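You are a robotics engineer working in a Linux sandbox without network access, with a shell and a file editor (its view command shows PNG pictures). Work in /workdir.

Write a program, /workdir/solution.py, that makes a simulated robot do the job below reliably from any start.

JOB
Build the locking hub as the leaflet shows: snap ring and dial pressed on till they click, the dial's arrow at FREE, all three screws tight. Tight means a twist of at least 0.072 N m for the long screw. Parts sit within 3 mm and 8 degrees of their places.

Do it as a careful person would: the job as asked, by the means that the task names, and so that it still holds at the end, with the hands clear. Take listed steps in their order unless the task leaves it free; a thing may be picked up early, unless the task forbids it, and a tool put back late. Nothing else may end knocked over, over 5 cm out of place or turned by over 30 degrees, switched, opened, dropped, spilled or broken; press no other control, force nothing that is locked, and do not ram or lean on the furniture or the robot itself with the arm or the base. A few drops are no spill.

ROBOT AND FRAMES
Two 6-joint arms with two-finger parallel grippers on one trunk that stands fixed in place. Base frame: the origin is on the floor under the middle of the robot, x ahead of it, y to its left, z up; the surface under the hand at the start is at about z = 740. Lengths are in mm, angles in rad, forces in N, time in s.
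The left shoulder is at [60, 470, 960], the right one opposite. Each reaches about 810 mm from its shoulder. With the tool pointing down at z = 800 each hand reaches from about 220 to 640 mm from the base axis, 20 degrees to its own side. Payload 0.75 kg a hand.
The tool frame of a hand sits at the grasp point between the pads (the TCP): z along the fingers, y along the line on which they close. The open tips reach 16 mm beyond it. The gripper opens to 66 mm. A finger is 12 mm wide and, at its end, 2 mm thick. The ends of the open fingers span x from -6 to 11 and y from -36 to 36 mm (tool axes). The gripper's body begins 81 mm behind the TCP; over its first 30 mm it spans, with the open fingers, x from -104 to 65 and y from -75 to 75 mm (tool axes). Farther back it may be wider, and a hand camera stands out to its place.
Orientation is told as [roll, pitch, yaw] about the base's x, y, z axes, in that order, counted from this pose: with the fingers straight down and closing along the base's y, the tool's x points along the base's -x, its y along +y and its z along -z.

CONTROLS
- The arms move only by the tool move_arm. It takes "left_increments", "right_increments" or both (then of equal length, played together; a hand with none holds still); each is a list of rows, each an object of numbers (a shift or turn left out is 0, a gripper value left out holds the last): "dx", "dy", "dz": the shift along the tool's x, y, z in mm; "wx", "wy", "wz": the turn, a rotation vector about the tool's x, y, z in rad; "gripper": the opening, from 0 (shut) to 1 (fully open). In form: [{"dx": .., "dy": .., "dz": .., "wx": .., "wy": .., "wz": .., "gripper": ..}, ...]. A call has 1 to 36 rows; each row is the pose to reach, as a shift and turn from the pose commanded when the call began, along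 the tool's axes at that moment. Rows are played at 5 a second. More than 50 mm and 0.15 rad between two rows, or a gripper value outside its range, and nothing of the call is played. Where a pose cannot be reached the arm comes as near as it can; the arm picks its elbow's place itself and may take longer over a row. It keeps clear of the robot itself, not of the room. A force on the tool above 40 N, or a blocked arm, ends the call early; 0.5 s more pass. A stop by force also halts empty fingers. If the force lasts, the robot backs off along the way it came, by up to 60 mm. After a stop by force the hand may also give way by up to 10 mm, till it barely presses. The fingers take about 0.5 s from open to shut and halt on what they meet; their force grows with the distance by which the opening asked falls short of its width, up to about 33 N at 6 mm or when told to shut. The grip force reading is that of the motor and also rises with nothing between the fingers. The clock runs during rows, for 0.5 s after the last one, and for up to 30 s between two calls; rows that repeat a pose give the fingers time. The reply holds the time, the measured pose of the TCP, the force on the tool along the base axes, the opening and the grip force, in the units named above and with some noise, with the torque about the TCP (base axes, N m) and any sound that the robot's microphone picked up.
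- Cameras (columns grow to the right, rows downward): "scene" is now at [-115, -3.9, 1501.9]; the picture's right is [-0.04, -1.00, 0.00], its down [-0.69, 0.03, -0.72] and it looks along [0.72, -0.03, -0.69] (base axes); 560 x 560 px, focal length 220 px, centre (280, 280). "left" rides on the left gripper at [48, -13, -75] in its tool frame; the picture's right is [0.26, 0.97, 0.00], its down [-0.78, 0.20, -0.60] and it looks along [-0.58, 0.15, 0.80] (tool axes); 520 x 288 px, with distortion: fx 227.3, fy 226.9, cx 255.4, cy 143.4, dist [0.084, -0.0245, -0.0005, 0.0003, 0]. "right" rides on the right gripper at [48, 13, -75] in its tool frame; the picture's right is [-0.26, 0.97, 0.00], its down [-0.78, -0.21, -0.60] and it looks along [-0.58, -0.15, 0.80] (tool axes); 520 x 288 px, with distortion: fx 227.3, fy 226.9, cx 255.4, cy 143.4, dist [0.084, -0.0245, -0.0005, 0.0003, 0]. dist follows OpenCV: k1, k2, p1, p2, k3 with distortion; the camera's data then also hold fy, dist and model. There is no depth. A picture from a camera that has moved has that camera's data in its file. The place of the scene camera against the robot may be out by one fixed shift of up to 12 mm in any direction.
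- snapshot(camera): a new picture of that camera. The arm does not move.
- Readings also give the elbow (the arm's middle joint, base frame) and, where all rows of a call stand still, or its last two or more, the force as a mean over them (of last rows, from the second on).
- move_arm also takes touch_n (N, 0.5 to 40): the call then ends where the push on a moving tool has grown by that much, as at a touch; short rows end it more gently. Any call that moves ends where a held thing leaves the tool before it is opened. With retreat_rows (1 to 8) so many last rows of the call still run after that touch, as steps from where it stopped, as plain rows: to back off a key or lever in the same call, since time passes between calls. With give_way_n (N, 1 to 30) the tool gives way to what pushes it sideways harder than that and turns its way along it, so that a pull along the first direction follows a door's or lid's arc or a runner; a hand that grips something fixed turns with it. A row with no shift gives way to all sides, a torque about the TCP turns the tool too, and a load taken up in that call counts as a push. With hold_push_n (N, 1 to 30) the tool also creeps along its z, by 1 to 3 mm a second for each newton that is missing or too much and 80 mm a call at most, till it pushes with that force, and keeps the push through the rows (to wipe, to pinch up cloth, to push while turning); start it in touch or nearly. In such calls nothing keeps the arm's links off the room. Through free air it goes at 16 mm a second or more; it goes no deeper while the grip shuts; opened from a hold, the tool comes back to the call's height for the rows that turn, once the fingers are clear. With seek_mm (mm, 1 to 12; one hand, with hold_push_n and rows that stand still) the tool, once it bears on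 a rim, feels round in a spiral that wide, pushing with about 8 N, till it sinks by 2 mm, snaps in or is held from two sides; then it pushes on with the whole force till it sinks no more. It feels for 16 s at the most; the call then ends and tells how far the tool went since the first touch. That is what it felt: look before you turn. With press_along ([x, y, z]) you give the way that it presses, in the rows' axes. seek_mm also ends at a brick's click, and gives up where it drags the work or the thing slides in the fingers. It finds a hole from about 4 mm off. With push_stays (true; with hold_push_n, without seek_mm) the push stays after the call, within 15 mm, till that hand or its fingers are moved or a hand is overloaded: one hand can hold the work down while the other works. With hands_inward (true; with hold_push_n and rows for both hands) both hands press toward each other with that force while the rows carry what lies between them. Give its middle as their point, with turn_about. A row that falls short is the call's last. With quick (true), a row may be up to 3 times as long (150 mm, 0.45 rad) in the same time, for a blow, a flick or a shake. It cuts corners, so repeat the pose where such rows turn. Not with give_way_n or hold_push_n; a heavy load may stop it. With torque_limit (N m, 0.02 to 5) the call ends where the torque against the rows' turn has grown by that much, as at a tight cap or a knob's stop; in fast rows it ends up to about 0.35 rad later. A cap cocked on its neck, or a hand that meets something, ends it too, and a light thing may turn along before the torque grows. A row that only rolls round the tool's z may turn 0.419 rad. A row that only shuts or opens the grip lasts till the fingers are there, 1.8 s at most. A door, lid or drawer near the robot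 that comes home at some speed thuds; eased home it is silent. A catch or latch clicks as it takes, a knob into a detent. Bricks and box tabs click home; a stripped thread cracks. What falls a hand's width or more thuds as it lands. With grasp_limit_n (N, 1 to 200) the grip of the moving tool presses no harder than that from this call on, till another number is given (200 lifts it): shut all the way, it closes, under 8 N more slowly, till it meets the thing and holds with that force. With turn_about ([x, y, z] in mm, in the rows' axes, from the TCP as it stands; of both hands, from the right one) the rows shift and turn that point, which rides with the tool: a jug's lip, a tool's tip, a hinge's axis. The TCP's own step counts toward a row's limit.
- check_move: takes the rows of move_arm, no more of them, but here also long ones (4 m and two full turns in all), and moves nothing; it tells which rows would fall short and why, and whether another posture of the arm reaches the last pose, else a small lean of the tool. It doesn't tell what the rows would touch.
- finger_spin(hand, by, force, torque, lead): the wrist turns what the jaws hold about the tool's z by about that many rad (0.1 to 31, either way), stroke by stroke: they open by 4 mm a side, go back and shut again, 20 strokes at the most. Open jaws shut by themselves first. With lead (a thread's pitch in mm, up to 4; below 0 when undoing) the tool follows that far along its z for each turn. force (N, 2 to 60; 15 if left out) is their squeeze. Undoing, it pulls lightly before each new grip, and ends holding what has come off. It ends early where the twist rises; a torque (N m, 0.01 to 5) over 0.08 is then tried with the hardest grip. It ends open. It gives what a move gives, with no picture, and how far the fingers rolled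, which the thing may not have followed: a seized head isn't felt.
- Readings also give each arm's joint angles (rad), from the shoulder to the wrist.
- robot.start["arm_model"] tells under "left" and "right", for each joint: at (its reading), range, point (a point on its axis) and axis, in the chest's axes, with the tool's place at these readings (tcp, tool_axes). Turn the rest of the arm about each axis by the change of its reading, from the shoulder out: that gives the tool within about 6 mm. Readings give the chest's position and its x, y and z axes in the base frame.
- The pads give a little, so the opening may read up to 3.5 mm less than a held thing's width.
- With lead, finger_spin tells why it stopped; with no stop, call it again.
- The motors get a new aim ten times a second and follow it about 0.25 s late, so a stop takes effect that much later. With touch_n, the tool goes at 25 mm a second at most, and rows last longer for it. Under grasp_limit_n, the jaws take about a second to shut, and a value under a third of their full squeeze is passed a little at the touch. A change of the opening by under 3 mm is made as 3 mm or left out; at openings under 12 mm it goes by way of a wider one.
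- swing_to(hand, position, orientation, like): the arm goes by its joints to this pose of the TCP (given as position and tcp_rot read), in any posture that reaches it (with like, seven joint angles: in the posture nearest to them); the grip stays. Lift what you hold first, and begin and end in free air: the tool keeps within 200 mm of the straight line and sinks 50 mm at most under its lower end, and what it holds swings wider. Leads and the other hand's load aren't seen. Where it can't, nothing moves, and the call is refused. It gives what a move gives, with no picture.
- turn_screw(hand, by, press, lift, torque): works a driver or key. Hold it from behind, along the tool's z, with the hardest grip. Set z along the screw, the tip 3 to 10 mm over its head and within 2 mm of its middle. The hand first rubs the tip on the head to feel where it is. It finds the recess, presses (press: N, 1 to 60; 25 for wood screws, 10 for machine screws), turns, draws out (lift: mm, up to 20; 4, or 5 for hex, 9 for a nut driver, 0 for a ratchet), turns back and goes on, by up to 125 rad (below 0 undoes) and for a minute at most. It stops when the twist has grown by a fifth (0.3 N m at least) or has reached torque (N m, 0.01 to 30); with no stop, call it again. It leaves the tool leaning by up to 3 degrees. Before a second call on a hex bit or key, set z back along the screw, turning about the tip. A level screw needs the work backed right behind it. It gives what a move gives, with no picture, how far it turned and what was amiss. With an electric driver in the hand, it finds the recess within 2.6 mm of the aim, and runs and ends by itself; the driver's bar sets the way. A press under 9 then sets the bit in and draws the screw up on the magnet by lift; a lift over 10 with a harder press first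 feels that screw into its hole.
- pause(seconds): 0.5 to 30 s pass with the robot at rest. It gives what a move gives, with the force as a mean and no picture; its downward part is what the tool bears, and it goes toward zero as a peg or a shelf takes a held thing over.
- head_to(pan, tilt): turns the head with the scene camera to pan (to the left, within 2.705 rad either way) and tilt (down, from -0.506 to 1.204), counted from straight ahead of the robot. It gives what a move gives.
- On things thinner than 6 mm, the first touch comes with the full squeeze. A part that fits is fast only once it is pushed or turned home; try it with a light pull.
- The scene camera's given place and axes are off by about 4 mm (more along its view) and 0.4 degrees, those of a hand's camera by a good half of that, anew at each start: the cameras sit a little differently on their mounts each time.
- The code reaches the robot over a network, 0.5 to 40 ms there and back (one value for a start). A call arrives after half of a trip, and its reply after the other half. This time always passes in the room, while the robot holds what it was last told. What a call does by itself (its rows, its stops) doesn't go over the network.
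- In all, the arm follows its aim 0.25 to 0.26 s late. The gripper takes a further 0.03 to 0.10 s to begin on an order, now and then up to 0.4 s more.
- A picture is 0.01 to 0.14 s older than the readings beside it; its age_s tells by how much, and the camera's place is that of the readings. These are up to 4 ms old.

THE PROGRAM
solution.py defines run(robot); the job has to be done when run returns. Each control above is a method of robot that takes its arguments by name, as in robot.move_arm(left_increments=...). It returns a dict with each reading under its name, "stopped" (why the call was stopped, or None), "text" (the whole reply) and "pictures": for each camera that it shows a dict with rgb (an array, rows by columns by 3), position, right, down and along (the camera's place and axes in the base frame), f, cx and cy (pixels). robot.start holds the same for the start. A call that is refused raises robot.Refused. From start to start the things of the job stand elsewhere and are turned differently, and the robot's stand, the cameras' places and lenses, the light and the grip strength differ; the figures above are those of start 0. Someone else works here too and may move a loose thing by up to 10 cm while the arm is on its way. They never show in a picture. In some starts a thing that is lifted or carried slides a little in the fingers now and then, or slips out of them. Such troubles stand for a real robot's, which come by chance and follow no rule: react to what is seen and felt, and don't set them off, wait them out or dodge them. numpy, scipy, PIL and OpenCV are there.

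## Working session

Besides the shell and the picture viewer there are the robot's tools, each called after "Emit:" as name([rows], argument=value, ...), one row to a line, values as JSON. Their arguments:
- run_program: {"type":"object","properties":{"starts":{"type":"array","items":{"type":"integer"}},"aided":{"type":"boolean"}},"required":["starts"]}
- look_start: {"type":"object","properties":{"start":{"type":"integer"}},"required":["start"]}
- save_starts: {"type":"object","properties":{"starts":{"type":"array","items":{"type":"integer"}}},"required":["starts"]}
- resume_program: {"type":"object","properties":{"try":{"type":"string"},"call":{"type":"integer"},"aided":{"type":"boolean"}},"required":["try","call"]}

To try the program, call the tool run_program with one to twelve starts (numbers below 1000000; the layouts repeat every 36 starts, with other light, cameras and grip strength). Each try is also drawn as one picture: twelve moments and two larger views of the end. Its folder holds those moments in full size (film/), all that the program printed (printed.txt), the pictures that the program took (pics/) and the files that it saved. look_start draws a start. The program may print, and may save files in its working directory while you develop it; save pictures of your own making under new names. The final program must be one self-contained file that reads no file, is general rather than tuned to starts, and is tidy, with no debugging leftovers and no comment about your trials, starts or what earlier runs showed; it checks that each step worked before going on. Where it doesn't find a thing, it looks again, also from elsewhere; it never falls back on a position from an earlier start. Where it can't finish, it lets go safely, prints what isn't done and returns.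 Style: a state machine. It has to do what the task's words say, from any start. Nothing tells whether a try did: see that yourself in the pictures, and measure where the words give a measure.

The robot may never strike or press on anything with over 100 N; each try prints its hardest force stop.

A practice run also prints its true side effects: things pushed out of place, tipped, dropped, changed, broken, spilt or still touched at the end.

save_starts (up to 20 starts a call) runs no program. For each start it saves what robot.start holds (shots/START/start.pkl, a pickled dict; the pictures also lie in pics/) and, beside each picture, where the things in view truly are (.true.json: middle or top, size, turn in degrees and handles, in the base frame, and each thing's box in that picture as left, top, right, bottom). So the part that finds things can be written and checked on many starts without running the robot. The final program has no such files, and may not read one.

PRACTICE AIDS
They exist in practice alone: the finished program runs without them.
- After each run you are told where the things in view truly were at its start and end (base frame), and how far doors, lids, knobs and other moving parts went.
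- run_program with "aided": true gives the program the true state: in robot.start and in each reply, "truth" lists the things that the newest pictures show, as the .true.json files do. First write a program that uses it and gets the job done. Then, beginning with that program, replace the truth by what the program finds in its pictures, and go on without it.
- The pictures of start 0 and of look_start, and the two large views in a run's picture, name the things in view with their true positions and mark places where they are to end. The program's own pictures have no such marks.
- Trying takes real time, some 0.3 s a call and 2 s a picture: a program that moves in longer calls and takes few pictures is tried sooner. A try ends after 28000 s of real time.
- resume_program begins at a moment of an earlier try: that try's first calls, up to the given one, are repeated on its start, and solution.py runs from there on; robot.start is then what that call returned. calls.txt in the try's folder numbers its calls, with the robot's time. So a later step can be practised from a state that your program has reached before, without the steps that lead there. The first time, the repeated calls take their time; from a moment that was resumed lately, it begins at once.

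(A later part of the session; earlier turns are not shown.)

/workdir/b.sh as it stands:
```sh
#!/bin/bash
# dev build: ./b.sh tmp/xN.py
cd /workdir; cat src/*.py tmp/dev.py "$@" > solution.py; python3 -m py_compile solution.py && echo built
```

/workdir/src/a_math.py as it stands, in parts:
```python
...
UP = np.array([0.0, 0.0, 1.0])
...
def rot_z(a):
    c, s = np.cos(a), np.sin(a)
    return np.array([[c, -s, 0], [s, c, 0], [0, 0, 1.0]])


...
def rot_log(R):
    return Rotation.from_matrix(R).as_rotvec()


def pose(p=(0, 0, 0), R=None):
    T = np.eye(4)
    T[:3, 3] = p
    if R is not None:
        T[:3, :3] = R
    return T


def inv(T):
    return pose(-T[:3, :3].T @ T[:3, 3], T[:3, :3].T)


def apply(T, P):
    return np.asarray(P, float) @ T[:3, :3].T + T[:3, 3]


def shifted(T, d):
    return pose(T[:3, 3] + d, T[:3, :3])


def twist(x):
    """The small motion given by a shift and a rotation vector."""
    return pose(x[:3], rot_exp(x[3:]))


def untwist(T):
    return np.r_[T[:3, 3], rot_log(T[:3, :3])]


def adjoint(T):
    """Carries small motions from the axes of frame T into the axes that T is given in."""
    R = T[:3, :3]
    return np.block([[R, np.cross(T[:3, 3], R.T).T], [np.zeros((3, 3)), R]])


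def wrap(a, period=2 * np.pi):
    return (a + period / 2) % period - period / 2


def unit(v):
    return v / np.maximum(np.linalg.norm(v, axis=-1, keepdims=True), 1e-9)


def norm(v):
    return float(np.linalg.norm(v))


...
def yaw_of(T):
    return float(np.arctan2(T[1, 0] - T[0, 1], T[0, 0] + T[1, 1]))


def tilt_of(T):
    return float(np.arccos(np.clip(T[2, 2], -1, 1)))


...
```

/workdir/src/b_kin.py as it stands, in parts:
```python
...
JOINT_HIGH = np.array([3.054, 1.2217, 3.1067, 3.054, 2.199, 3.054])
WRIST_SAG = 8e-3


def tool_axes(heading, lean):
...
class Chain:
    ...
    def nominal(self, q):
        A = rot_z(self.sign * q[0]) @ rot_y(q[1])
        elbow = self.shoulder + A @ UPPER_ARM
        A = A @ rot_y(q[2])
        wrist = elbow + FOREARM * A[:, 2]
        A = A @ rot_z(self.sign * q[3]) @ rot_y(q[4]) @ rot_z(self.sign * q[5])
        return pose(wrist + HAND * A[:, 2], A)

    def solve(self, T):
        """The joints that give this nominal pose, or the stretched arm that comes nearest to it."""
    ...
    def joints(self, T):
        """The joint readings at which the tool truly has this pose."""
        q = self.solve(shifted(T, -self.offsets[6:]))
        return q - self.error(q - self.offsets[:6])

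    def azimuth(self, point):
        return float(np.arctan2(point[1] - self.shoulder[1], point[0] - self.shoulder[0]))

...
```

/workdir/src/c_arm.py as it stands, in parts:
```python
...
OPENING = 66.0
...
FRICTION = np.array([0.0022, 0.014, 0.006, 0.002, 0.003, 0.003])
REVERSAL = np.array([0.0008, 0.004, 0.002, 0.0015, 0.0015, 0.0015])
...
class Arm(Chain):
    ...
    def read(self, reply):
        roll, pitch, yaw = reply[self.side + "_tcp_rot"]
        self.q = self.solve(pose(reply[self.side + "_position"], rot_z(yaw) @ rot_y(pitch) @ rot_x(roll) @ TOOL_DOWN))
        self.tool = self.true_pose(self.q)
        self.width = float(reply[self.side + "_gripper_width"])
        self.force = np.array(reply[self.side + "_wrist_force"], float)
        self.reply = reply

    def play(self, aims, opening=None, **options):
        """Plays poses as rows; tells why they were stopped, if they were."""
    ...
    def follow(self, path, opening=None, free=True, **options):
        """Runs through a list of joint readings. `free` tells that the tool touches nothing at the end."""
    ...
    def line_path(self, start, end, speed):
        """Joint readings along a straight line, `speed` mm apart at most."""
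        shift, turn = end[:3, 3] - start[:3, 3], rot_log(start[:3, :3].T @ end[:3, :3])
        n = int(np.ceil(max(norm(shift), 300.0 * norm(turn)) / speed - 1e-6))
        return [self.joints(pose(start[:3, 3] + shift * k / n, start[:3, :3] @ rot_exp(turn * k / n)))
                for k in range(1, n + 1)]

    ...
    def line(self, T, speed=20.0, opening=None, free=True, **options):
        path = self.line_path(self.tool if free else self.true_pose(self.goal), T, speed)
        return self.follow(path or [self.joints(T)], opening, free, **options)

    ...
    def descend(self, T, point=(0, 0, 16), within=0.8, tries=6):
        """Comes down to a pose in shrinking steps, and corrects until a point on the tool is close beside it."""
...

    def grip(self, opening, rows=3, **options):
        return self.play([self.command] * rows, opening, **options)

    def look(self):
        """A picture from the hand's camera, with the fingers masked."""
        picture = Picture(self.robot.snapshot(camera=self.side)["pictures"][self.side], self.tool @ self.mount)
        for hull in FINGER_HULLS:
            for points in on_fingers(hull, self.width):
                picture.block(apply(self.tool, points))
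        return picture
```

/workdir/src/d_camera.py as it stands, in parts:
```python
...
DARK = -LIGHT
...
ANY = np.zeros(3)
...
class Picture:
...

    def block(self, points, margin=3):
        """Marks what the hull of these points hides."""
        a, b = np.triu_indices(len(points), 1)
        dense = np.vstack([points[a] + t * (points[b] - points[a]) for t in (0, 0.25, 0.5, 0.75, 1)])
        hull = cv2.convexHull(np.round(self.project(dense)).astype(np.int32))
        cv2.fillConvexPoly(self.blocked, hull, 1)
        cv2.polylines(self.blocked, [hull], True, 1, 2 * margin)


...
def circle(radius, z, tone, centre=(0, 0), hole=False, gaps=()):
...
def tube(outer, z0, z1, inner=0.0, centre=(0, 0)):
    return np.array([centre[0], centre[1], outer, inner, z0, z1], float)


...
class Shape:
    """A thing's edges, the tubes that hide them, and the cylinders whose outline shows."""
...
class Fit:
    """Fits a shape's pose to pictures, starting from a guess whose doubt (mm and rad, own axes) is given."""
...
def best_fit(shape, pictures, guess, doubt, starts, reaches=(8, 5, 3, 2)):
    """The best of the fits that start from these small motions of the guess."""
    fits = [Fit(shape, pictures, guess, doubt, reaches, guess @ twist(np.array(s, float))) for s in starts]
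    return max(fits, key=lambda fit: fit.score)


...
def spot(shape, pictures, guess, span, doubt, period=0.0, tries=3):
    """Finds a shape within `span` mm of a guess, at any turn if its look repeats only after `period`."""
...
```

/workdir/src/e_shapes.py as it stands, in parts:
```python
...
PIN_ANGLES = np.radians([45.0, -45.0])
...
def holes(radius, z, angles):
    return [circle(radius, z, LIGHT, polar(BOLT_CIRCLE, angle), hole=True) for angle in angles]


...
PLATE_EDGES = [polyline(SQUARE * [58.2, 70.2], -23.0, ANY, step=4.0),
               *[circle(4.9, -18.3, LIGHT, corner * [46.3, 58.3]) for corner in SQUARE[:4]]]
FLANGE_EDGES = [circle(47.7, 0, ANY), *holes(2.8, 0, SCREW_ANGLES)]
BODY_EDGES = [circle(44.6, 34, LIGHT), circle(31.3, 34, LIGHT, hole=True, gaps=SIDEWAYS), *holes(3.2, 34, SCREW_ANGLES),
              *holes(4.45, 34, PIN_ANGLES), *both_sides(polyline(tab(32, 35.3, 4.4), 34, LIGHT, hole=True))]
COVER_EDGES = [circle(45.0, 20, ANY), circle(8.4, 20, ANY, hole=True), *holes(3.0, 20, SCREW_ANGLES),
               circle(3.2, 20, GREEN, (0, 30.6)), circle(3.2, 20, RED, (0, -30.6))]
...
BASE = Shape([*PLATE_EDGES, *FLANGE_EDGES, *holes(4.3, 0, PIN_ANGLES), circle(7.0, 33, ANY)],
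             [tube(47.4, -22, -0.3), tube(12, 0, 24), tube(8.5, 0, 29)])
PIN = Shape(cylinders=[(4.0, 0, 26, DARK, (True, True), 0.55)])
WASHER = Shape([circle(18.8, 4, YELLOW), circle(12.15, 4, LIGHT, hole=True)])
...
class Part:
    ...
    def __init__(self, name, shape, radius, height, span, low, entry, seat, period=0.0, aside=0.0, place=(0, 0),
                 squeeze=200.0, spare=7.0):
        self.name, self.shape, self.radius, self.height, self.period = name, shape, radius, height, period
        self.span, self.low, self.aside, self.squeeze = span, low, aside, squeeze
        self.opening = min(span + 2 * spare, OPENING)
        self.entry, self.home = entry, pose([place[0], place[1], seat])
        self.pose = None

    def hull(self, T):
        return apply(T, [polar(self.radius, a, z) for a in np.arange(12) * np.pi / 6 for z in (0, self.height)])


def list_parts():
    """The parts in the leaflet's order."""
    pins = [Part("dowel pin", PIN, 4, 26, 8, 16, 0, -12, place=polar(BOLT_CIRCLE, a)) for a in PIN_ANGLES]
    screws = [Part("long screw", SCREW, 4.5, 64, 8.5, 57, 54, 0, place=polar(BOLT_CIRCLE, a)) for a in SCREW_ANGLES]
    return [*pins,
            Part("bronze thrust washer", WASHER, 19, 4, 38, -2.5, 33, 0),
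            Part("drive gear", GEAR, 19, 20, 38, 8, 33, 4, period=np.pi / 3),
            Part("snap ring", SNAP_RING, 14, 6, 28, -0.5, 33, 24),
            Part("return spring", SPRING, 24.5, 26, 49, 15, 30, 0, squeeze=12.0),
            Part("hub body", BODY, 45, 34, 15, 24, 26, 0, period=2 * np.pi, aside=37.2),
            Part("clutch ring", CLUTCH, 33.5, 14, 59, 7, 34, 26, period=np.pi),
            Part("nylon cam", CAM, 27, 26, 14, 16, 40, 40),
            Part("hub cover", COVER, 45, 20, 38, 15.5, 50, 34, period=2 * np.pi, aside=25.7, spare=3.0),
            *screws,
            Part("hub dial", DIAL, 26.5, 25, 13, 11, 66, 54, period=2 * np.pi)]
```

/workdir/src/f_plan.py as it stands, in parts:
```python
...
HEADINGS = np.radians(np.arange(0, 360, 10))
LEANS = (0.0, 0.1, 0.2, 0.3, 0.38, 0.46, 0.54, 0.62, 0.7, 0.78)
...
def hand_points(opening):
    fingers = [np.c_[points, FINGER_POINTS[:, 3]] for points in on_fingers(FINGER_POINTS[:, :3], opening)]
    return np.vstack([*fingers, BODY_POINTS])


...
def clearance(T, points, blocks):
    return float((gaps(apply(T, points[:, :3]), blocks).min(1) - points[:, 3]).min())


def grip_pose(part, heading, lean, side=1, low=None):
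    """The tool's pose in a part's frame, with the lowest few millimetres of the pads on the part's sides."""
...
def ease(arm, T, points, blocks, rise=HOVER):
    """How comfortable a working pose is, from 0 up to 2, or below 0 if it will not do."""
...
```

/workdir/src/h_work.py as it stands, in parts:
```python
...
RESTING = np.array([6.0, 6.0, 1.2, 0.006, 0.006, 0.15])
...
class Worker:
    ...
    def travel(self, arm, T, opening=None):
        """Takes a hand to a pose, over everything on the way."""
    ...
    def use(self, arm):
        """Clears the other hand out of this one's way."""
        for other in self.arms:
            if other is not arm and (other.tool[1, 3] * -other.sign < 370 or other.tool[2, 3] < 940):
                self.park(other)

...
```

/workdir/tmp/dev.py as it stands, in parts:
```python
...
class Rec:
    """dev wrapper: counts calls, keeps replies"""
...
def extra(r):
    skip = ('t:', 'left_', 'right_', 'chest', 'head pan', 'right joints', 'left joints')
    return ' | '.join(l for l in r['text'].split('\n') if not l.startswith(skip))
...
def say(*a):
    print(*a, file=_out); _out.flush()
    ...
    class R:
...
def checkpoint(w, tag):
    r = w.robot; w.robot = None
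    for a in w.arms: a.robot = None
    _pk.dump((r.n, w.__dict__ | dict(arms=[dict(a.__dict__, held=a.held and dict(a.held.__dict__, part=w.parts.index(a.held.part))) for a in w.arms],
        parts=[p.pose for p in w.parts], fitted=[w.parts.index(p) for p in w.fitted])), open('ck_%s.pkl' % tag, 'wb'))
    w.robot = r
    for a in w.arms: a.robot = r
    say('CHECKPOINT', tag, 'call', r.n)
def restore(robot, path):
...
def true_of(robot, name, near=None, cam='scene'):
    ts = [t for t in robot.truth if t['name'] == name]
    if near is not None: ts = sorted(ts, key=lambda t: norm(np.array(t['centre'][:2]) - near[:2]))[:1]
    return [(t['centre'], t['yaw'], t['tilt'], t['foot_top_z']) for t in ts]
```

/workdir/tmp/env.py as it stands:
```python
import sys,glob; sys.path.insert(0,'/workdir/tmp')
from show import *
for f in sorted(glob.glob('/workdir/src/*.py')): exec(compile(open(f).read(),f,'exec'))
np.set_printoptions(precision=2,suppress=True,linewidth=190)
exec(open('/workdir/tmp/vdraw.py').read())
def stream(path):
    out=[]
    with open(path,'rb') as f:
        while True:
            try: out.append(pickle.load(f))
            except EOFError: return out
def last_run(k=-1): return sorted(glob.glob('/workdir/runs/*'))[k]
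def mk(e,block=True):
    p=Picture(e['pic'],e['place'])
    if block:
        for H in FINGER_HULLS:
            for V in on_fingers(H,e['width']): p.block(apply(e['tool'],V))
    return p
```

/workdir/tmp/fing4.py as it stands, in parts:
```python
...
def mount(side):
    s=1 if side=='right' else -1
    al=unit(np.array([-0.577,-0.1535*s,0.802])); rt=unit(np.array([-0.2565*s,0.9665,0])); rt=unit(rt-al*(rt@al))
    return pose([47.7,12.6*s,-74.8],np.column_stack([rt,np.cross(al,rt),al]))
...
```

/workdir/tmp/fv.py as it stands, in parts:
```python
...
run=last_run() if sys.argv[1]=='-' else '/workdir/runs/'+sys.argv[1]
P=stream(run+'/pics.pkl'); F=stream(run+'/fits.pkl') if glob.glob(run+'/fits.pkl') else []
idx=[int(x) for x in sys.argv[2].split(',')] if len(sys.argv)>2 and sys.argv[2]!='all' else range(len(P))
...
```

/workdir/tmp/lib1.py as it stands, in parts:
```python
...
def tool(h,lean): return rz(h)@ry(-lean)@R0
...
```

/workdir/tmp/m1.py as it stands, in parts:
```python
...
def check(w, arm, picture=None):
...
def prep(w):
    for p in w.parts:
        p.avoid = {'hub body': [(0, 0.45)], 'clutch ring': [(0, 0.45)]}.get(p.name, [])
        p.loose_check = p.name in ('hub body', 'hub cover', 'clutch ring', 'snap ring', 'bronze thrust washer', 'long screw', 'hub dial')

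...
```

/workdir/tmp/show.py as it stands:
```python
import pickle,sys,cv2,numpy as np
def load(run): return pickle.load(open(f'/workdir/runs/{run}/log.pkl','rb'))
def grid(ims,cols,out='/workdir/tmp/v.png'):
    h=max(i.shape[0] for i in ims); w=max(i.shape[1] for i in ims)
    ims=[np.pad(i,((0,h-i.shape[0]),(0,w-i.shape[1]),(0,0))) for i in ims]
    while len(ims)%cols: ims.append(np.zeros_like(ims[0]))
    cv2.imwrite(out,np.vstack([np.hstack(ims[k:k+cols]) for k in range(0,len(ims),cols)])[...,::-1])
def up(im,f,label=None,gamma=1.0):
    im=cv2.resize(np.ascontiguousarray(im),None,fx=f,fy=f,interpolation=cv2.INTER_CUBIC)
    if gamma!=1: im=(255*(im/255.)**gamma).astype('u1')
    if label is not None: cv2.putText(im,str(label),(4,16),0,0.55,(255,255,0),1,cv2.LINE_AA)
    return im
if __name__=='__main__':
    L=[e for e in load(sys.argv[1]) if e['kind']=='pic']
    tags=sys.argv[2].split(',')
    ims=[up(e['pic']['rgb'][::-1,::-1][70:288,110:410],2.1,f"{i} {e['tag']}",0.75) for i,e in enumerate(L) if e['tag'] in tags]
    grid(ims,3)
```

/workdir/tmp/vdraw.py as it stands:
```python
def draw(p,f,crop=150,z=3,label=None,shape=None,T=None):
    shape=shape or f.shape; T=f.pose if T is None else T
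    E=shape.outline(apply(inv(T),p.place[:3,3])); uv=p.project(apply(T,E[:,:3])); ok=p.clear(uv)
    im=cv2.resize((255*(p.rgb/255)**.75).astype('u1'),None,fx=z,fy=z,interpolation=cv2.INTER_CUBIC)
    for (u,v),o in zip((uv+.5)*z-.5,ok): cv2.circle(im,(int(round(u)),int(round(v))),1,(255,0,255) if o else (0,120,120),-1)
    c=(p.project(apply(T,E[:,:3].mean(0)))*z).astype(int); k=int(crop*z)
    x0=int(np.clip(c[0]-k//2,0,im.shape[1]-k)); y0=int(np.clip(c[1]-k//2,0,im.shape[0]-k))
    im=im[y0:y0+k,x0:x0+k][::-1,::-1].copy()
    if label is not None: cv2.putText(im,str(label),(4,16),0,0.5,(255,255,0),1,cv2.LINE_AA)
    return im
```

```bash
cd /workdir
python3 - <<'E'
s=open('/workdir/src/b_kin.py').read()
s=s.replace('''WRIST_SAG = 8e-3
''','''WRIST_SAG = 8e-3
STIFFNESS = np.array([60.0, 280.0, 270.0, 55.0, 110.0, 6.0])
''')
s=s.replace('''    def azimuth(self''','''    def strain(self, q, point, force, torque):
        """How far the motors' aims must lead the joints to bear on a point of the tool (N and N m, base axes)."""
        T, load = self.nominal(q), np.zeros(6)
        for joint, nudge in enumerate(1e-5 * np.eye(6)):
            S = self.nominal(q + nudge)
            load[joint] = (apply(S, point) - apply(T, point)) @ force / 1000 + rot_log(S[:3, :3] @ T[:3, :3].T) @ torque
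        return load / 1e-5 / STIFFNESS

    def azimuth(self''')
open('/workdir/src/b_kin.py','w').write(s)
s=open('/workdir/src/c_arm.py').read()
s=s.replace('''    def grip(self''','''    def press(self, T, point, force, torque=(0, 0, 0), rows=1, **options):
        """Aims at a pose, and beyond it by as much as gives this load at a point of the tool and no other."""
        self.goal = self.joints(T)
        lead = FRICTION * self.way + self.strain(self.goal, point, np.array(force, float), np.array(torque, float))
        start, aim = self.solve(self.command), self.goal + lead
        return self.play([self.nominal(start + (aim - start) * k / rows) for k in range(1, rows + 1)], **options)

    def grip(self''')
open('/workdir/src/c_arm.py','w').write(s)
E
cat > tmp/m2.py <<'E'
def feed(w, arm, goal, most=12.0, stop=None, verbose=True, bias=(0,0)):
    """goal: part pose at seat"""
    h = arm.held; part = h.part; tip = h.pose[:3, 3]; seat = part.home[2, 3]
    at = lambda z, d=(0, 0): shifted(goal, [d[0], d[1], z - seat]) @ inv(h.pose)
    az = arm.azimuth(goal[:3, 3])
    for z in (part.entry + 15, part.entry + 9, part.entry + 3.5):
        if arm.miss(at(z), tip)[2] > 2: arm.line(at(z, bias), 7.0)
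    miss = arm.miss(at(0), tip); say('  over', miss @ rot_z(az))
    lead, push, stalls, centre = np.array(bias, float), 0.0, 0, np.zeros(2)
    for k in range(30):
        z = miss[2]
        r = arm.press(at(z - 3.0, centre + lead), tip, [0, 0, -push], rows=2)
        miss = arm.miss(at(0), tip)
        if verbose: say('    push %.0f' % push, 'lead', lead @ rot_z(az)[:2, :2], 'at', miss @ rot_z(az), 'rot', np.degrees(rot_log(arm.tool[:3, :3] @ at(0)[:3, :3].T)), 'F', arm.force @ rot_z(az), extra(arm.reply)[:80])
        if r: break
        inside = miss[2] < part.entry - 2.5
        if stop is not None and miss[2] < stop: break
        if z - miss[2] > 0.8: push, stalls = max(push - 2, 0), 0
        else: push, stalls = min(push + 2, most if inside else 4), stalls + 1
        if inside: centre, lead = 0.5 * centre + 0.5 * miss[:2], lead * 0
        else:
            e = centre - miss[:2]; lead = lead + unit(e) * min(1.5 * norm(e), 2.0)
        if stalls > (most / 2 + 1 if inside else 6): break
    return miss

def withdraw(w, arm, goal):
    h = arm.held; part = h.part; tip = h.pose[:3, 3]; seat = part.home[2, 3]
    start = arm.tool.copy(); arm.press(start, tip, [0, 0, 0], rows=2)
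    up = arm.joints(shifted(start, UP * 6)); arm.way = np.where(abs(up - arm.q) > REVERSAL, np.sign(up - arm.q), 0)
    pull = 0
    for k in range(14):
        z = arm.tool[2, 3] - start[2, 3]
        arm.press(shifted(start, UP * (z + 4)), tip, [0, 0, pull], rows=2)
        pull = pull + 2 if arm.tool[2, 3] - start[2, 3] - z < 1 else max(pull - 2, 0)
        if apply(arm.tool, tip)[2] > goal[2, 3] - seat + part.entry + 3: break
    say('  withdrawn in', k, 'pull', pull)
    arm.line(shifted(goal, UP * (part.entry + 22 - seat)) @ inv(h.pose), 8.0)
E
cat > tmp/x9.py <<'E'
def run(robot):
    robot=Rec(robot); w=restore(robot,'/workdir/runs/016_start9/ck_hover.pkl'); prep(w)
    arm=w.arms[0]; goal=w.goal
    for bias in ((0,0),(0,0),(1.5,1.5),(1.5,-1.5),(-1.5,1.5),(0,0)):
        m=feed(w,arm,goal,bias=bias,stop=-6 if bias!=(0,0) else None)
        check(w,arm)
        withdraw(w,arm,goal)
        check(w,arm)
E
./b.sh tmp/m1.py tmp/m2.py tmp/x9.py
```

```text
built
```

Emit:
resume_program(try="016_start9", call=41, aided=true)

```text
start 9: the program ran to its end; ended at 183 s after 138 calls; force stops 0; side effects: hub dowel0 is still touched; picture: runs/019_start9/film.png
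truly, at the start (base frame, mm): dowel pin middle [529.0, 403.0, 753.0], turned 177.0 degrees; dowel pin middle [682.0, 215.0, 753.0], turned 69.0 degrees; bronze thrust washer middle [436.0, 285.0, 766.0], turned -92.0 degrees; drive gear middle [412.0, 28.0, 750.0], turned -52.0 degrees; return spring middle [472.0, 133.0, 753.0], turned 32.0 degrees; hub body middle [451.0, -184.0, 757.0], turned -75.0 degrees; clutch ring middle [405.0, -306.0, 747.0], turned 58.0 degrees; nylon cam middle [590.0, -383.0, 753.0], turned 74.0 degrees; hub cover middle [661.0, -126.0, 750.0], turned 86.0 degrees; snap ring middle [429.0, 216.0, 767.0], turned -92.0 degrees; long screw middle [597.0, 320.0, 784.0], turned -85.0 degrees; long screw middle [601.0, 280.0, 784.0], turned -85.0 degrees; long screw middle [604.0, 240.0, 784.0], turned -85.0 degrees; hub dial middle [519.0, -293.0, 752.0], turned -135.0 degrees; gear board middle [470.0, 274.0, 753.0], turned -92.0 degrees; long screw holder middle [601.0, 280.0, 766.0], turned -85.0 degrees
truly, at the end (base frame, mm): dowel pin middle [568.0, 64.0, 806.0], turned -145.0 degrees; bronze thrust washer middle [436.0, 285.0, 766.0], turned -92.0 degrees; drive gear middle [412.0, 28.0, 750.0], turned -52.0 degrees; return spring middle [472.0, 133.0, 753.0], turned 32.0 degrees; hub body middle [451.0, -184.0, 757.0], turned -75.0 degrees; clutch ring middle [405.0, -306.0, 747.0], turned 58.0 degrees; nylon cam middle [590.0, -383.0, 753.0], turned 74.0 degrees; hub cover middle [661.0, -126.0, 750.0], turned 86.0 degrees; snap ring middle [429.0, 216.0, 767.0], turned -92.0 degrees; hub dial middle [519.0, -293.0, 752.0], turned -135.0 degrees; long screw holder middle [601.0, 280.0, 766.0], turned -85.0 degrees; gear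 board middle [470.0, 274.0, 753.0], turned -92.0 degrees; hub leaflet middle [876.0, -2.0, 873.0], turned -95.0 degrees; stubby screwdriver middle [639.0, -283.0, 794.0], turned -83.0 degrees; screwdriver holder middle [637.0, -279.0, 760.0], turned -77.0 degrees
```

```bash
cd /workdir && cat $(ls -d runs/* | tail -1)/dbg.txt | cut -c1-260
```

```text
  over [0.82 3.27 2.39]
    push 0 lead [0. 0.] at [2.71 2.05 1.51] rot [ 0.01 -0.41  0.13] F [ 3.18 -0.17  0.9 ] 
    push 0 lead [-1.59 -1.21] at [ 1.06  2.19 -2.33] rot [ 0.06 -0.37  0.17] F [ 6.82 -0.74  3.8 ] 
    push 0 lead [-2.46 -3.01] at [ 1.95  2.23 -2.38] rot [-0.27 -0.61  0.31] F [6.87 0.32 6.4 ] 
    push 2 lead [-3.78 -4.52] at [ 2.13  2.28 -2.36] rot [-0.52 -0.91  0.46] F [7.44 0.25 6.  ] 
    push 4 lead [-5.14 -5.98] at [ 1.72  2.27 -2.28] rot [-0.51 -1.13  0.57] F [ 8.82 -0.05  7.2 ] 
    push 4 lead [-6.35 -7.58] at [ 0.07  2.11 -2.05] rot [-0.28 -1.01  0.74] F [11.   0.9  8.3] 
    push 4 lead [-6.41 -9.58] at [-0.45  1.96 -2.07] rot [-0.27 -1.    0.86] F [8.55 1.26 7.2 ] 
    push 4 lead [ -5.96 -11.53] at [-0.47  2.02 -2.  ] rot [-0.2  -1.06  0.97] F [5.99 1.28 8.3 ] 
    push 4 lead [ -5.51 -13.47] at [-0.56  1.96 -2.01] rot [-0.19 -1.05  1.09] F [0.89 1.46 5.7 ] 
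  hand pic 0 score 0.73 seen 38 width 6.5 moved [ 0.34  0.04 -0.25 -0.07 -0.58  0.04] sd [1.13 0.26 1.03 0.88 2.95 3.21] at [579.81  63.36 767.39] tilt 1.5 truth [([569.0, 65.0, 783.0], -139.0, 0, [770.0, 796.0])]
  withdrawn in 3 pull 0
  hand pic 1 score 0.89 seen 38 width 6.5 moved [ 0.36  0.08 -0.32  0.08 -0.42 -0.06] sd [1.07 0.21 0.98 0.8  2.9  3.2 ] at [580.32  63.   787.83] tilt 0.5 truth [([570.0, 65.0, 804.0], -140.0, 2, [791.0, 817.0])]
  over [-0.36  0.19  4.25]
    push 0 lead [0. 0.] at [-0.26  0.45  0.33] rot [ 0.02 -0.08  0.09] F [-2.75 -0.38  1.5 ] 
    push 0 lead [ 0.39 -0.67] at [-0.71  0.53 -2.8 ] rot [ 0.1  -0.    0.04] F [-6.85  0.46  4.1 ] 
    push 0 lead [0. 0.] at [ 0.71  0.43 -2.76] rot [-0.08 -0.22  0.05] F [-5.02 -0.26  5.8 ] 
    push 2 lead [0. 0.] at [ 1.36  0.52 -2.73] rot [-0.16 -0.31 -0.06] F [-10.64  -0.23   7.1 ] 
    push 4 lead [0. 0.] at [ 1.61  0.64 -2.74] rot [-0.12 -0.42 -0.11] F [-7.71 -0.72  8.7 ] 
    push 6 lead [0. 0.] at [ 1.71  0.66 -2.75] rot [ 0.06 -0.21 -0.26] F [-8.87 -0.37 12.4 ] 
    push 8 lead [0. 0.] at [ 3.08  0.62 -3.41] rot [-0.2  -0.51 -0.23] F [ 2.54 -0.8  13.6 ] 
    push 10 lead [0. 0.] at [ 3.62  0.55 -3.8 ] rot [-0.2  -0.51 -0.24] F [-0.61  0.29 15.5 ] 
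    push 12 lead [0. 0.] at [ 4.56  0.53 -4.35] rot [-0.36 -0.39 -0.36] F [-5.36  0.99 17.4 ] 
    push 12 lead [0. 0.] at [ 5.37  0.91 -5.24] rot [-0.43 -0.47 -0.24] F [-4.95  0.3  17.7 ] 
    push 10 lead [0. 0.] at [ 6.62  0.91 -6.17] rot [-0.43 -0.37  0.12] F [ 4.82  0.99 14.  ] 
    push 8 lead [0. 0.] at [ 6.74  0.86 -6.18] rot [-0.25 -0.39 -0.1 ] F [-0.96  0.9  14.2 ] 
    push 10 lead [0. 0.] at [ 7.4   0.48 -6.68] rot [-0.25 -0.39 -0.1 ] F [-1.05 -0.44 16.3 ] 
    push 12 lead [0. 0.] at [  7.57   0.45 -11.01] rot [-0.1  -0.23 -0.28] F [-1.94 -0.77 13.7 ] 
    push 10 lead [0. 0.] at [  7.57   0.57 -11.13] rot [ 0.12 -0.13 -0.48] F [-1.78 -0.   16.2 ] 
    push 12 lead [0. 0.] at [  7.71   0.58 -11.32] rot [-0.07 -0.1  -0.15] F [-7.95  0.23 19.4 ] 
    push 12 lead [0. 0.] at [  7.73   0.55 -11.3 ] rot [-0.11 -0.08 -0.29] F [-6.68  0.08 19.4 ] 
    push 12 lead [0. 0.] at [  7.73   0.55 -11.3 ] rot [-0.11 -0.08 -0.29] F [-5.   -0.76 20.1 ] 
    push 12 lead [0. 0.] at [  7.73   0.55 -11.3 ] rot [-0.11 -0.08 -0.29] F [-7.48  0.61 20.5 ] 
    push 12 lead [0. 0.] at [  7.73   0.55 -11.3 ] rot [-0.11 -0.08 -0.29] F [-6.37 -0.31 19.4 ] 
    push 12 lead [0. 0.] at [  7.73   0.55 -11.4 ] rot [-0.11 -0.08 -0.29] F [-6.16 -0.26 20.6 ] 
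    push 12 lead [0. 0.] at [  7.73   0.55 -11.4 ] rot [-0.11 -0.08 -0.29] F [-5.89 -0.44 21.  ] 
  hand pic 2 score 0.51 seen 34 width 6.5 moved [ 1.07  0.48  1.38  0.51 -1.34 -0.4 ] sd [1.17 0.27 1.15 0.91 2.99 3.22] at [586.28  57.   759.62] tilt 1.5 truth [([574.0, 60.0, 778.0], -146.0, 18, [764.0, 792.0])]
  withdrawn in 6 pull 0
  hand pic 3 score 0.88 seen 37 width 6.5 moved [-1.46 -0.1  -0.42 -0.01  1.62 -0.03] sd [1.09 0.22 0.98 0.83 3.   3.22] at [576.84  65.11 785.14] tilt 2.5 truth [([567.0, 67.0, 804.0], -145.0, 19, [790.0, 818.0])]
  over [-0.05  3.65  4.75]
    push 0 lead [0.25 2.11] at [-1.32  2.68 -0.42] rot [0.32 0.12 0.08] F [-10.55   0.47   1.4 ] 
    push 0 lead [1.13 0.31] at [-1.45  2.65 -5.06] rot [0.46 0.36 0.05] F [-9.34  0.54  2.2 ] 
    push 0 lead [0. 0.] at [ 1.14  2.1  -5.18] rot [ 0.   -0.29  0.02] F [4.17 0.36 6.5 ] 
    push 2 lead [0. 0.] at [ 1.43  2.07 -5.15] rot [-0.22 -0.24  0.2 ] F [2.53 0.34 6.5 ] 
    push 4 lead [0. 0.] at [ 1.91  1.91 -5.19] rot [-0.45 -0.29 -0.04] F [-8.93  0.35  8.8 ] 
    push 6 lead [0. 0.] at [ 1.94  1.81 -5.19] rot [-0.42 -0.25 -0.05] F [-5.23 -0.3  10.9 ] 
    push 8 lead [0. 0.] at [ 2.15  1.91 -5.  ] rot [-0.28 -0.07 -0.07] F [-11.07   0.96  15.8 ] 
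    push 10 lead [0. 0.] at [ 2.94  1.62 -5.19] rot [-0.38 -0.27 -0.03] F [ 1.45  0.25 16.2 ] 
    push 12 lead [0. 0.] at [ 3.23  1.51 -5.25] rot [-0.09 -0.06  0.1 ] F [-8.5   0.94 17.2 ] 
    push 12 lead [0. 0.] at [ 3.28  1.5  -5.43] rot [-0.14  0.05  0.04] F [-3.68  0.15 17.1 ] 
  hand pic 4 score 0.75 seen 37 width 6.5 moved [-0.37  0.04  0.22  0.2   0.69 -0.16] sd [1.12 0.25 1.   0.86 2.97 3.21] at [581.99  61.08 764.43] tilt 0.7 truth [([571.0, 63.0, 783.0], -145.0, 17, [769.0, 797.0])]
  withdrawn in 4 pull 0
  hand pic 5 score 0.89 seen 37 width 6.5 moved [-0.35 -0.08  0.34 -0.01  0.54  0.01] sd [1.11 0.22 0.96 0.83 2.99 3.2 ] at [579.17  61.73 791.48] tilt 0.8 truth [([569.0, 64.0, 810.0], -145.0, 16, [796.0, 824.0])]
  over [ 2.89 -0.32  5.95]
    push 0 lead [ 2.11 -0.25] at [ 2.85 -0.34  3.64] rot [-0.05 -0.33  0.05] F [ 1.97 -0.23  2.7 ] 
    push 0 lead [ 0.12 -0.01] at [-0.53 -1.62 -3.09] rot [-0.12  0.09 -0.05] F [ 4.04 -0.77  1.2 ] 
    push 0 lead [0. 0.] at [ 0.46 -1.26 -4.47] rot [-0.3  -0.14 -0.02] F [-8.68  0.04  5.  ] 
    push 0 lead [0. 0.] at [ 2.   -1.22 -4.54] rot [-0.38 -0.23 -0.09] F [-10.77  -1.35   6.1 ] 
    push 2 lead [0. 0.] at [ 2.32 -1.1  -4.53] rot [-0.41 -0.27 -0.08] F [-7.28 -0.13  9.  ] 
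    push 4 lead [0. 0.] at [ 3.1  -0.58 -4.73] rot [-0.38 -0.22 -0.04] F [-9.65  0.29 10.7 ] 
    push 6 lead [0. 0.] at [ 3.86 -0.5  -5.09] rot [-0.61 -0.1   0.16] F [-8.58 -0.26 11.8 ] 
    push 8 lead [0. 0.] at [ 4.89 -0.15 -5.35] rot [-0.76 -0.13  0.16] F [-3.83 -0.47 13.6 ] 
    push 10 lead [0. 0.] at [ 5.57  0.26 -5.98] rot [-0.58 -0.06  0.19] F [-3.99 -0.59 16.2 ] 
    push 12 lead [0. 0.] at [ 6.88  0.82 -7.7 ] rot [-0.49 -0.5   0.13] F [10.67  0.51 10.2 ] 
  hand pic 6 score 0.77 seen 35 width 6.5 moved [-0.02  0.08  0.25  0.08 -0.02 -0.07] sd [1.14 0.23 0.97 0.88 3.07 3.2 ] at [584.7   58.14 762.18] tilt 0.8 truth [([574.0, 60.0, 780.0], -145.0, 17, [766.0, 793.0])]
  withdrawn in 4 pull 6
  hand pic 7 score 0.87 seen 33 width 6.5 moved [ 0.17  0.04  0.78  0.11  0.05 -0.08] sd [1.12 0.22 0.96 0.86 3.04 3.2 ] at [578.21  61.51 788.82] tilt 0.3 truth [([568.0, 64.0, 807.0], -146.0, 16, [793.0, 820.0])]
  over [-0.92 -0.86  4.92]
    push 0 lead [-2.11  0.25] at [-0.45  0.14  4.07] rot [ 0.04 -0.24 -0.18] F [-5.17  0.26  1.8 ] 
    push 0 lead [-1.43  0.04] at [-0.78  0.04  1.95] rot [ 0.11 -0.15 -0.24] F [-9.44 -0.3   2.  ] 
    push 0 lead [-0.26 -0.02] at [1.62 0.55 0.67] rot [ 0.01 -0.36 -0.15] F [-10.79   0.29   1.8 ] 
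    push 0 lead [-2.16 -0.67] at [ 2.09  0.3  -0.64] rot [ 0.01 -0.35 -0.15] F [ 0.05 -0.22  2.1 ] 
    push 0 lead [-4.14 -0.95] at [ 0.62  0.76 -4.35] rot [-0.12 -0.47 -0.06] F [9.33 1.24 3.9 ] 
    push 0 lead [0. 0.] at [ 2.85  0.36 -4.44] rot [-0.16 -0.58 -0.05] F [-10.23   0.22   3.5 ] 
    push 2 lead [0. 0.] at [ 3.56  0.42 -4.93] rot [-0.13 -0.45 -0.04] F [-7.08 -0.87  4.3 ] 
    push 4 lead [0. 0.] at [ 4.72  0.6  -5.22] rot [-0.1  -0.41 -0.06] F [-9.21  0.38  7.8 ] 
    push 6 lead [0. 0.] at [ 5.67  0.71 -5.98] rot [-0.3  -0.25 -0.04] F [-5.07 -0.68  7.9 ] 
    push 8 lead [0. 0.] at [ 6.65  0.46 -9.75] rot [ 0.14 -0.1  -0.21] F [-6.85  1.1   7.8 ] 
  hand pic 8 score 0.64 seen 27 width 6.5 moved [ 1.64  0.06  2.12 -0.02 -0.82  0.04] sd [0.86 0.25 0.68 0.95 2.27 3.22] at [585.55  56.9  762.01] tilt 0.8 truth [([574.0, 60.0, 778.0], -146.0, 15, [764.0, 791.0])]
  withdrawn in 4 pull 2
  hand pic 9 score 0.68 seen 27 width 6.5 moved [-0.67  0.04  0.27  0.05  0.76 -0.06] sd [1.4  0.26 0.65 0.97 3.28 3.23] at [578.77  61.88 790.14] tilt 1.0 truth [([568.0, 65.0, 806.0], -145.0, 16, [792.0, 820.0])]
  over [-0.03  0.69  2.8 ]
    push 0 lead [0. 0.] at [1.07 0.47 2.45] rot [-0.16 -0.29  0.03] F [1.5  0.04 2.2 ] 
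    push 2 lead [-1.6  -0.71] at [-0.68 -0.46 -1.84] rot [ 0.03 -0.06  0.1 ] F [2.39 0.36 4.3 ] 
    push 0 lead [-0.58 -0.02] at [ 0.94 -0.46 -1.72] rot [-0.01 -0.1   0.08] F [-10.41   1.1    4.8 ] 
    push 2 lead [-1.98  0.66] at [ 2.04 -0.47 -2.15] rot [-0.47 -0.68  0.21] F [ 7.49 -0.47  7.  ] 
    push 4 lead [-3.93  1.11] at [ 2.06 -0.58 -2.05] rot [-0.84 -0.62  0.02] F [7.48 0.03 6.9 ] 
    push 4 lead [-5.86  1.65] at [ 1.17 -0.22 -1.97] rot [-0.83 -0.77  0.1 ] F [13.31  0.55  6.9 ] 
    push 4 lead [-7.61  1.98] at [-1.57 -0.14 -1.68] rot [-0.83 -0.63  0.06] F [11.93  0.36  6.7 ] 
    push 4 lead [-5.62  2.15] at [-1.72 -0.21 -1.71] rot [-0.72 -0.57  0.08] F [-0.51  0.49  8.1 ] 
    push 4 lead [-3.64  2.39] at [-1.97 -0.25 -1.63] rot [-0.55 -0.27  0.02] F [-7.51  0.32  8.5 ] 
  hand pic 10 score 0.68 seen 27 width 6.5 moved [-0.41 -0.07  0.17 -0.05  0.55  0.02] sd [1.4  0.26 0.64 0.97 3.28 3.22] at [576.68  62.9  768.18] tilt 0.6 truth [([565.0, 66.0, 783.0], -146.0, 15, [769.0, 797.0])]
  withdrawn in 2 pull 0
  hand pic 11 score 0.88 seen 33 width 6.5 moved [-1.69 -0.21 -1.46 -0.08  1.74  0.01] sd [1.09 0.21 0.87 0.91 3.11 3.21] at [577.93  62.19 788.95] tilt 1.9 truth [([568.0, 64.0, 806.0], -145.0, 15, [792.0, 820.0])]
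```

```bash
cd /workdir
python3 - <<'E'
s=open('/workdir/src/e_shapes.py').read()
s=s.replace("PIN = Shape(cylinders=[(4.0, 0, 26, DARK, (True, True), 0.55)])","PIN = Shape([circle(3.5, 26, ANY)], cylinders=[(4.0, 0, 26, DARK, (True, False), 0.55)])")
s=s.replace('PIN, 4, 26, 8, 16, 0, -12','PIN, 4, 26, 8, 12, 0, -5')
s=s.replace('''                 squeeze=200.0, spare=7.0):''','''                 squeeze=200.0, spare=7.0, avoid=0.0):''')
s=s.replace('''self.squeeze = span, low, aside, squeeze''','''self.squeeze, self.avoid = span, low, aside, squeeze, avoid''')
s=s.replace("aside=37.2)","aside=37.2, avoid=0.45)").replace("7, 34, 26, period=np.pi)","7, 34, 26, period=np.pi, avoid=0.45)")
open('/workdir/src/e_shapes.py','w').write(s)
s=open('/workdir/src/d_camera.py').read()
s=s.replace("def block(self, points, margin=3):","def block(self, points, margin=2):")
open('/workdir/src/d_camera.py','w').write(s)
E
cat > tmp/m1.py <<'E'


class Hold:
    """A part in a hand, with its pose in the tool's frame."""

    def __init__(self, part, pose, width):
        self.part, self.pose, self.width = part, pose, width

PINCH = np.array([3.0, 0.0, 14.0])
IN_HAND = np.array([1.5, 0.4, 1.5, 0.015, 0.08, 0.03])
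DEG = np.array([1, 1, 1, 57.3, 57.3, 57.3])

def note(picture, k, T):
    with open('fits.pkl', 'ab') as f: _pk.dump((picture.index, k, T), f)

def grips(part, leans=LEANS):
    return [(heading, lean, side) for lean in leans for heading in HEADINGS for side in ((1, -1) if part.aside else (1,))
            if abs(wrap(heading, np.pi)) >= part.avoid]

def direct(w, part, arms=None, leans=LEANS):
    blocks = w.blocks(part); best = []
    home = w.base @ part.home
    for arm in arms or w.arms:
        pts = hand_points(part.opening); pts2 = hand_points(part.span + 4)
        cache = {}
        def at_home(h, lean, side):
            key = (round(np.degrees(h)) % 360, lean, side)
            if key not in cache: cache[key] = ease(arm, home @ grip_pose(part, h, lean, side), pts2, blocks[:2] if part.loose_check else blocks)
            return cache[key]
        for h, lean, side in grips(part, leans):
            G = grip_pose(part, h, lean, side)
            e1 = ease(arm, part.pose @ G, pts, blocks if not part.loose_pick else blocks[:1])
            if e1 < 0: continue
            period = part.period or np.radians(10)
            e2, turn = max((at_home(h + t, lean, side), t) for t in np.arange(0, 6.28, period))
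            if e2 >= 0: best.append((min(e1, e2) + 0.3 * max(e1, e2) - 0.8 * lean ** 2, arm, G, turn, (h, lean, side, e1, e2)))
    best.sort(key=lambda b: -b[0])
    return best

def watch_pose(w, arm, R, target, distance=150.0):
    sight = unit(np.array([-10.0, 0.0, 52.0]) - arm.mount[:3, 3])
    T = pose(target - R @ (arm.mount[:3, 3] + distance * sight), R)
    points, blocks = hand_points(OPENING), w.blocks()
    for _ in range(25):
        if clearance(T, points, blocks) > 7: break
        T = shifted(T, UP * 2 - 2 * R[:, 2])
    return T

def pick(w, arm, part, G):
    w.use(arm)
    T = part.pose @ G
    w.travel(arm, watch_pose(w, arm, T[:3, :3], apply(part.pose, [0, 0, part.height * 0.8]), 130 + part.radius), OPENING)
    picture = arm.look()
    fit = spot(part.shape, [picture], part.pose, 20, RESTING * [1, 1, 1.5, 1, 1, 1], 0.0)
    if not part.period: fit.pose = fit.pose @ pose(R=rot_z(yaw_of(part.pose) - yaw_of(fit.pose)))
    note(picture, w.parts.index(part), fit.pose)
    say('pick', part.name, 'pic', picture.index, 'score %.2f' % fit.score, untwist(inv(part.pose) @ fit.pose) * DEG, 'at', fit.pose[:3, 3], 'truth', true_of(w.robot, part.name, part.pose[:3, 3]))
    part.pose = fit.pose
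    T = part.pose @ G
    above = shifted(T, UP * (part.height - part.low + 14))
    arm.follow(arm.line_path(arm.tool, shifted(arm.tool, UP * max(above[2, 3] - arm.tool[2, 3], 0.1)), 10) + arm.line_path(shifted(arm.tool, UP * max(above[2, 3] - arm.tool[2, 3], 0.1)), above, 12.0), part.opening)
    arm.descend(T, PINCH)
    say('  miss', arm.miss(T, PINCH))
    before = arm.tool.copy()
    arm.grip(0, grasp_limit_n=part.squeeze)
    say('  width', arm.width, 'force', arm.reply[arm.side + '_finger_force'], 'moved', untwist(inv(before) @ arm.tool) * DEG)
    held = inv(arm.tool) @ part.pose
    held[1, 3] += (inv(G) @ [0, 0, part.low + 2, 1])[1] - apply(held, [0, 0, part.low + 2])[1]
    arm.held = Hold(part, held, arm.width); part.pose = None
    arm.line(shifted(arm.tool, UP * part.lift), 6.0)

def check(w, arm, picture=None, floor=None):
    picture = picture or arm.look(); h = arm.held
    A = adjoint(inv(h.pose) @ pose(PINCH))
    doubt = A @ np.diag(IN_HAND ** 2) @ A.T
    doubt[5, 5] += 0.05 ** 2
    guess = arm.tool @ h.pose
    if floor is not None:
        row = np.r_[guess[2, :3], 0, 0, 0]
        gain = doubt @ row / (row @ doubt @ row + 0.15 ** 2)
        guess = guess @ twist(gain * (floor - guess[2, 3])); doubt = doubt - np.outer(gain, row @ doubt)
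    starts = [A @ np.array([0, 0, dz, 0, t, 0]) for dz, t in ((0, 0), (0, .12), (0, -.12), (2.5, 0))]
    fit = best_fit(h.part.shape, [picture], guess, doubt, starts, (6, 4, 2))
    if not h.part.period: fit.pose = fit.pose @ pose(R=rot_z(-untwist(inv(guess) @ fit.pose)[5]))
    new = inv(arm.tool) @ fit.pose
    say('  hand pic', picture.index, 'score %.2f' % fit.score, 'seen', fit.seen, 'w', arm.width, 'moved', np.round(untwist(inv(h.pose) @ new) * DEG, 1),
        'at', np.round(fit.pose[:3, 3], 1), 'tilt %.1f' % np.degrees(tilt_of(fit.pose)), 'yaw %.1f' % np.degrees(yaw_of(fit.pose)), 'truth', true_of(w.robot, h.part.name, fit.pose[:3, 3]))
    note(picture, w.parts.index(h.part), fit.pose)
    h.pose = new
    return picture

def assembly(w):
    names = [p.name for p in w.fitted]
    tubes = list(BASE.tubes) + [tube(p.radius, p.home[2, 3], p.home[2, 3] + p.height - 0.3, centre=p.home[:2, 3]) for p in w.fitted]
    edges = [*PLATE_EDGES]
    if 'hub body' not in names:
        edges += [*FLANGE_EDGES, *holes(4.3, 0, PIN_ANGLES[names.count('dowel pin'):])]
    elif 'hub cover' not in names: edges += BODY_EDGES
    else: edges += [e + np.r_[0, 0, w.parts[9].home[2, 3], [0] * 9] for e in COVER_EDGES]
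    return Shape(edges, tubes)

def sight(w, arm, touching=False):
    h = arm.held; part = h.part
    picture = arm.look(); mask = picture.blocked.copy()
    picture.block(part.hull(arm.tool @ h.pose), 4)
    fit = Fit(assembly(w), [picture], w.base, [1.5, 1.5, 1.0, 0.005, 0.005, 0.005], (5, 3, 2))
    say('  base score %.2f' % fit.score, 'seen', fit.seen, np.round(untwist(inv(w.base) @ fit.pose) * DEG, 1))
    note(picture, -1, fit.pose)
    picture.blocked = mask
    check(w, arm, picture, apply(fit.pose, [*part.home[:2, 3], part.entry])[2] if touching else None)
    return fit.pose

def hover(w, arm, goal, within=0.8):
    h = arm.held; part = h.part; tip = h.pose[:3, 3]
    T = shifted(goal, UP * (part.entry - part.home[2, 3])) @ inv(h.pose)
    for k in range(4):
        if k or arm.miss(T, tip)[2] < 8: arm.line(shifted(T, UP * 15), 7.0)
        for z in (9, 3.5): arm.line(shifted(T, UP * z), 7.0)
        miss = arm.miss(T, tip)
        if norm(miss[:2]) < within + 0.15 * k: break
    say('  hover', k, miss @ rot_z(arm.azimuth(goal[:3, 3])))

def lower(w, arm, goal, most, until=-2.0):
    h = arm.held; part = h.part; tip = h.pose[:3, 3]; T = goal @ inv(h.pose); az = rot_z(arm.azimuth(goal[:3, 3]))
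    height, push = arm.miss(T, tip)[2], 0.0
    while height > until and push <= most:
        if push: r = arm.press(shifted(T, UP * (height - 1.0)), tip, -UP * push, rows=2)
        else: r = arm.line(shifted(T, UP * (height - 5.0)), 3.0, free=False)
        before, miss = height, arm.miss(T, tip); height = miss[2]
        say('    push %.0f' % push, 'lat', miss[:2] @ az[:2, :2], 'z %.1f' % (height + part.home[2, 3]), 'rot', np.round(np.degrees(rot_log(arm.tool[:3, :3] @ T[:3, :3].T)), 1), 'F', np.round(arm.force @ az), 'w', arm.width, extra(arm.reply)[:80])
        if r: break
        push = max(push - 3.0, 0.0) if before - height > (0.7 if push else 2.5) else push + 3.0
    return height

def rise(w, arm, by):
    arm.press(arm.tool, PINCH, [0, 0, 0], rows=2)
    arm.line(shifted(arm.tool, UP * by), 6.0)

def insert(w, arm, turn, most=6.0, until=-2.0):
    h = arm.held; part = h.part
    home = part.home @ pose(R=rot_z(turn)); gap = part.entry - part.home[2, 3]
    w.travel(arm, shifted(w.base @ home, UP * (gap + 14)) @ inv(h.pose))
    base = sight(w, arm)
    if part.radius < 5:
        beside = shifted(base @ home, np.cross(UP, unit(part.home[:3, 3] * [1, 1, 0])) * 9 - unit(part.home[:3, 3] * [1, 1, 0]) * 2)
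        hover(w, arm, beside, 2.0); lower(w, arm, beside, 0.0, gap - 4)
        base = sight(w, arm, True); rise(w, arm, 12)
    for attempt in range(4):
        hover(w, arm, base @ home)
        height = lower(w, arm, base @ home, most, until)
        if height < gap - 3: break
        base = sight(w, arm, part.radius < 5); rise(w, arm, 12)
    return base @ home

def release(w, arm, goal, spare=6):
    h = arm.held; part = h.part
    arm.press(arm.tool, PINCH, [0, 0, 0], rows=2)
    arm.grip(min(arm.width + spare, OPENING), 4); arm.held = None
    part.pose = goal; w.fitted.append(part)
    arm.line(shifted(arm.tool, UP * max(25, 812 - arm.tool[2, 3] + 18)), 7.0)
    verify(w, arm, part, goal)

def verify(w, arm, part, goal):
    w.travel(arm, watch_pose(w, arm, arm.tool[:3, :3], apply(goal, [0, 0, part.height]), 130 + part.radius), OPENING)
    picture = arm.look()
    fit = best_fit(part.shape, [picture], goal, [0.5, 0.5, 6, 0.03, 0.03, 0.1], [[0, 0, z, 0, 0, 0] for z in (-8, -4, 0, 4, 8)], (5, 3, 2))
    note(picture, w.parts.index(part), fit.pose)
    say('  after pic', picture.index, 'score %.2f' % fit.score, np.round(untwist(inv(goal) @ fit.pose) * DEG, 1), 'truth', true_of(w.robot, part.name, goal[:3, 3]), 'goal', goal[:3, 3])

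def prep(w):
    for p in w.parts:
        p.loose_check = p.name != 'dowel pin'
        p.loose_pick = p.name in ('long screw',)
        p.lift = 50 if p.name == 'long screw' else 24

def do(w, k, most=6.0, until=-2.0, arms=None, leans=LEANS):
    part = w.parts[k]
    plans = direct(w, part, arms, leans)
    _, arm, G, turn, info = plans[0]
    say('PLAN', part.name, arm.side, np.array(info), round(turn, 2), len(plans))
    pick(w, arm, part, G)
    goal = insert(w, arm, turn, most, until)
    check(w, arm)
    release(w, arm, goal)
    checkpoint(w, 'p%d' % k)
E
cat > tmp/x4.py <<'E'
def run(robot):
    robot=Rec(robot); w=restore(robot,'/workdir/runs/013_start9/ck_cal.pkl'); prep(w)
    do(w,0)
    w.fixtures=w.fixtures[:1]+w.fixtures[3:]
    do(w,1)
    do(w,2)
    do(w,3)
E
./b.sh tmp/m1.py tmp/x4.py
```

```text
built
```

```bash
cd /workdir && cat > tmp/o1.py <<'E'
exec(open('/workdir/tmp/env.py').read())
import os; os.chdir('/tmp')
exec(open('/workdir/tmp/dev.py').read()); exec(open('/workdir/tmp/m1.py').read())
class Fake:
    Refused=Exception
    def __init__(s,n): s.start=pickle.load(open(f'/workdir/shots/{n}/start.pkl','rb'))
w=restore(Rec(Fake(9)),'/workdir/runs/013_start9/ck_cal.pkl'); prep(w)
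print(np.array(w.fixtures))
for p in w.parts:
    pl=direct(w,p); print(p.name,p.pose[:3,3],len(pl),pl and (pl[0][1].side,np.array(pl[0][4])))
E
python3 tmp/o1.py
```

```text
[[ 470.    274.     -1.61  100.     75.      0.    752.  ]
 [ 601.    280.     -1.48   70.     15.      0.    792.  ]
 [ 601.    280.     -1.48   70.     30.      0.    750.  ]
 [ 639.   -283.     -1.45    0.      0.     22.    843.  ]
 [ 637.   -279.     -1.34   25.     25.      0.    780.  ]]
dowel pin [529. 403. 740.] 146 ('left', array([0.  , 0.54, 1.  , 2.  , 1.94]))
dowel pin [682. 215. 740.] 0 []
bronze thrust washer [436. 285. 764.] 175 ('left', array([0.17, 0.54, 1.  , 2.  , 2.  ]))
drive gear [412.  28. 740.] 124 ('left', array([3.49, 0.46, 1.  , 2.  , 1.99]))
snap ring [429. 216. 764.] 176 ('left', array([0.  , 0.46, 1.  , 2.  , 1.97]))
return spring [472. 133. 740.] 120 ('left', array([2.09, 0.46, 1.  , 2.  , 1.99]))
hub body [ 451. -184.  740.] 31 ('right', array([1.05, 0.62, 1.  , 2.  , 1.95]))
clutch ring [ 405. -306.  740.] 11 ('right', array([3.67, 0.62, 1.  , 1.93, 1.75]))
nylon cam [ 590. -383.  740.] 52 ('right', array([2.79, 0.7 , 1.  , 2.  , 2.  ]))
hub cover [ 661. -126.  740.] 0 []
long screw [597. 320. 752.] 73 ('left', array([0.  , 0.62, 1.  , 2.  , 1.94]))
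long screw [601. 280. 752.] 126 ('left', array([0.  , 0.38, 1.  , 2.  , 2.  ]))
long screw [604. 240. 752.] 79 ('left', array([0.  , 0.54, 1.  , 2.  , 2.  ]))
hub dial [ 519. -293.  740.] 13 ('right', array([0.52, 0.7 , 1.  , 2.  , 2.  ]))
```

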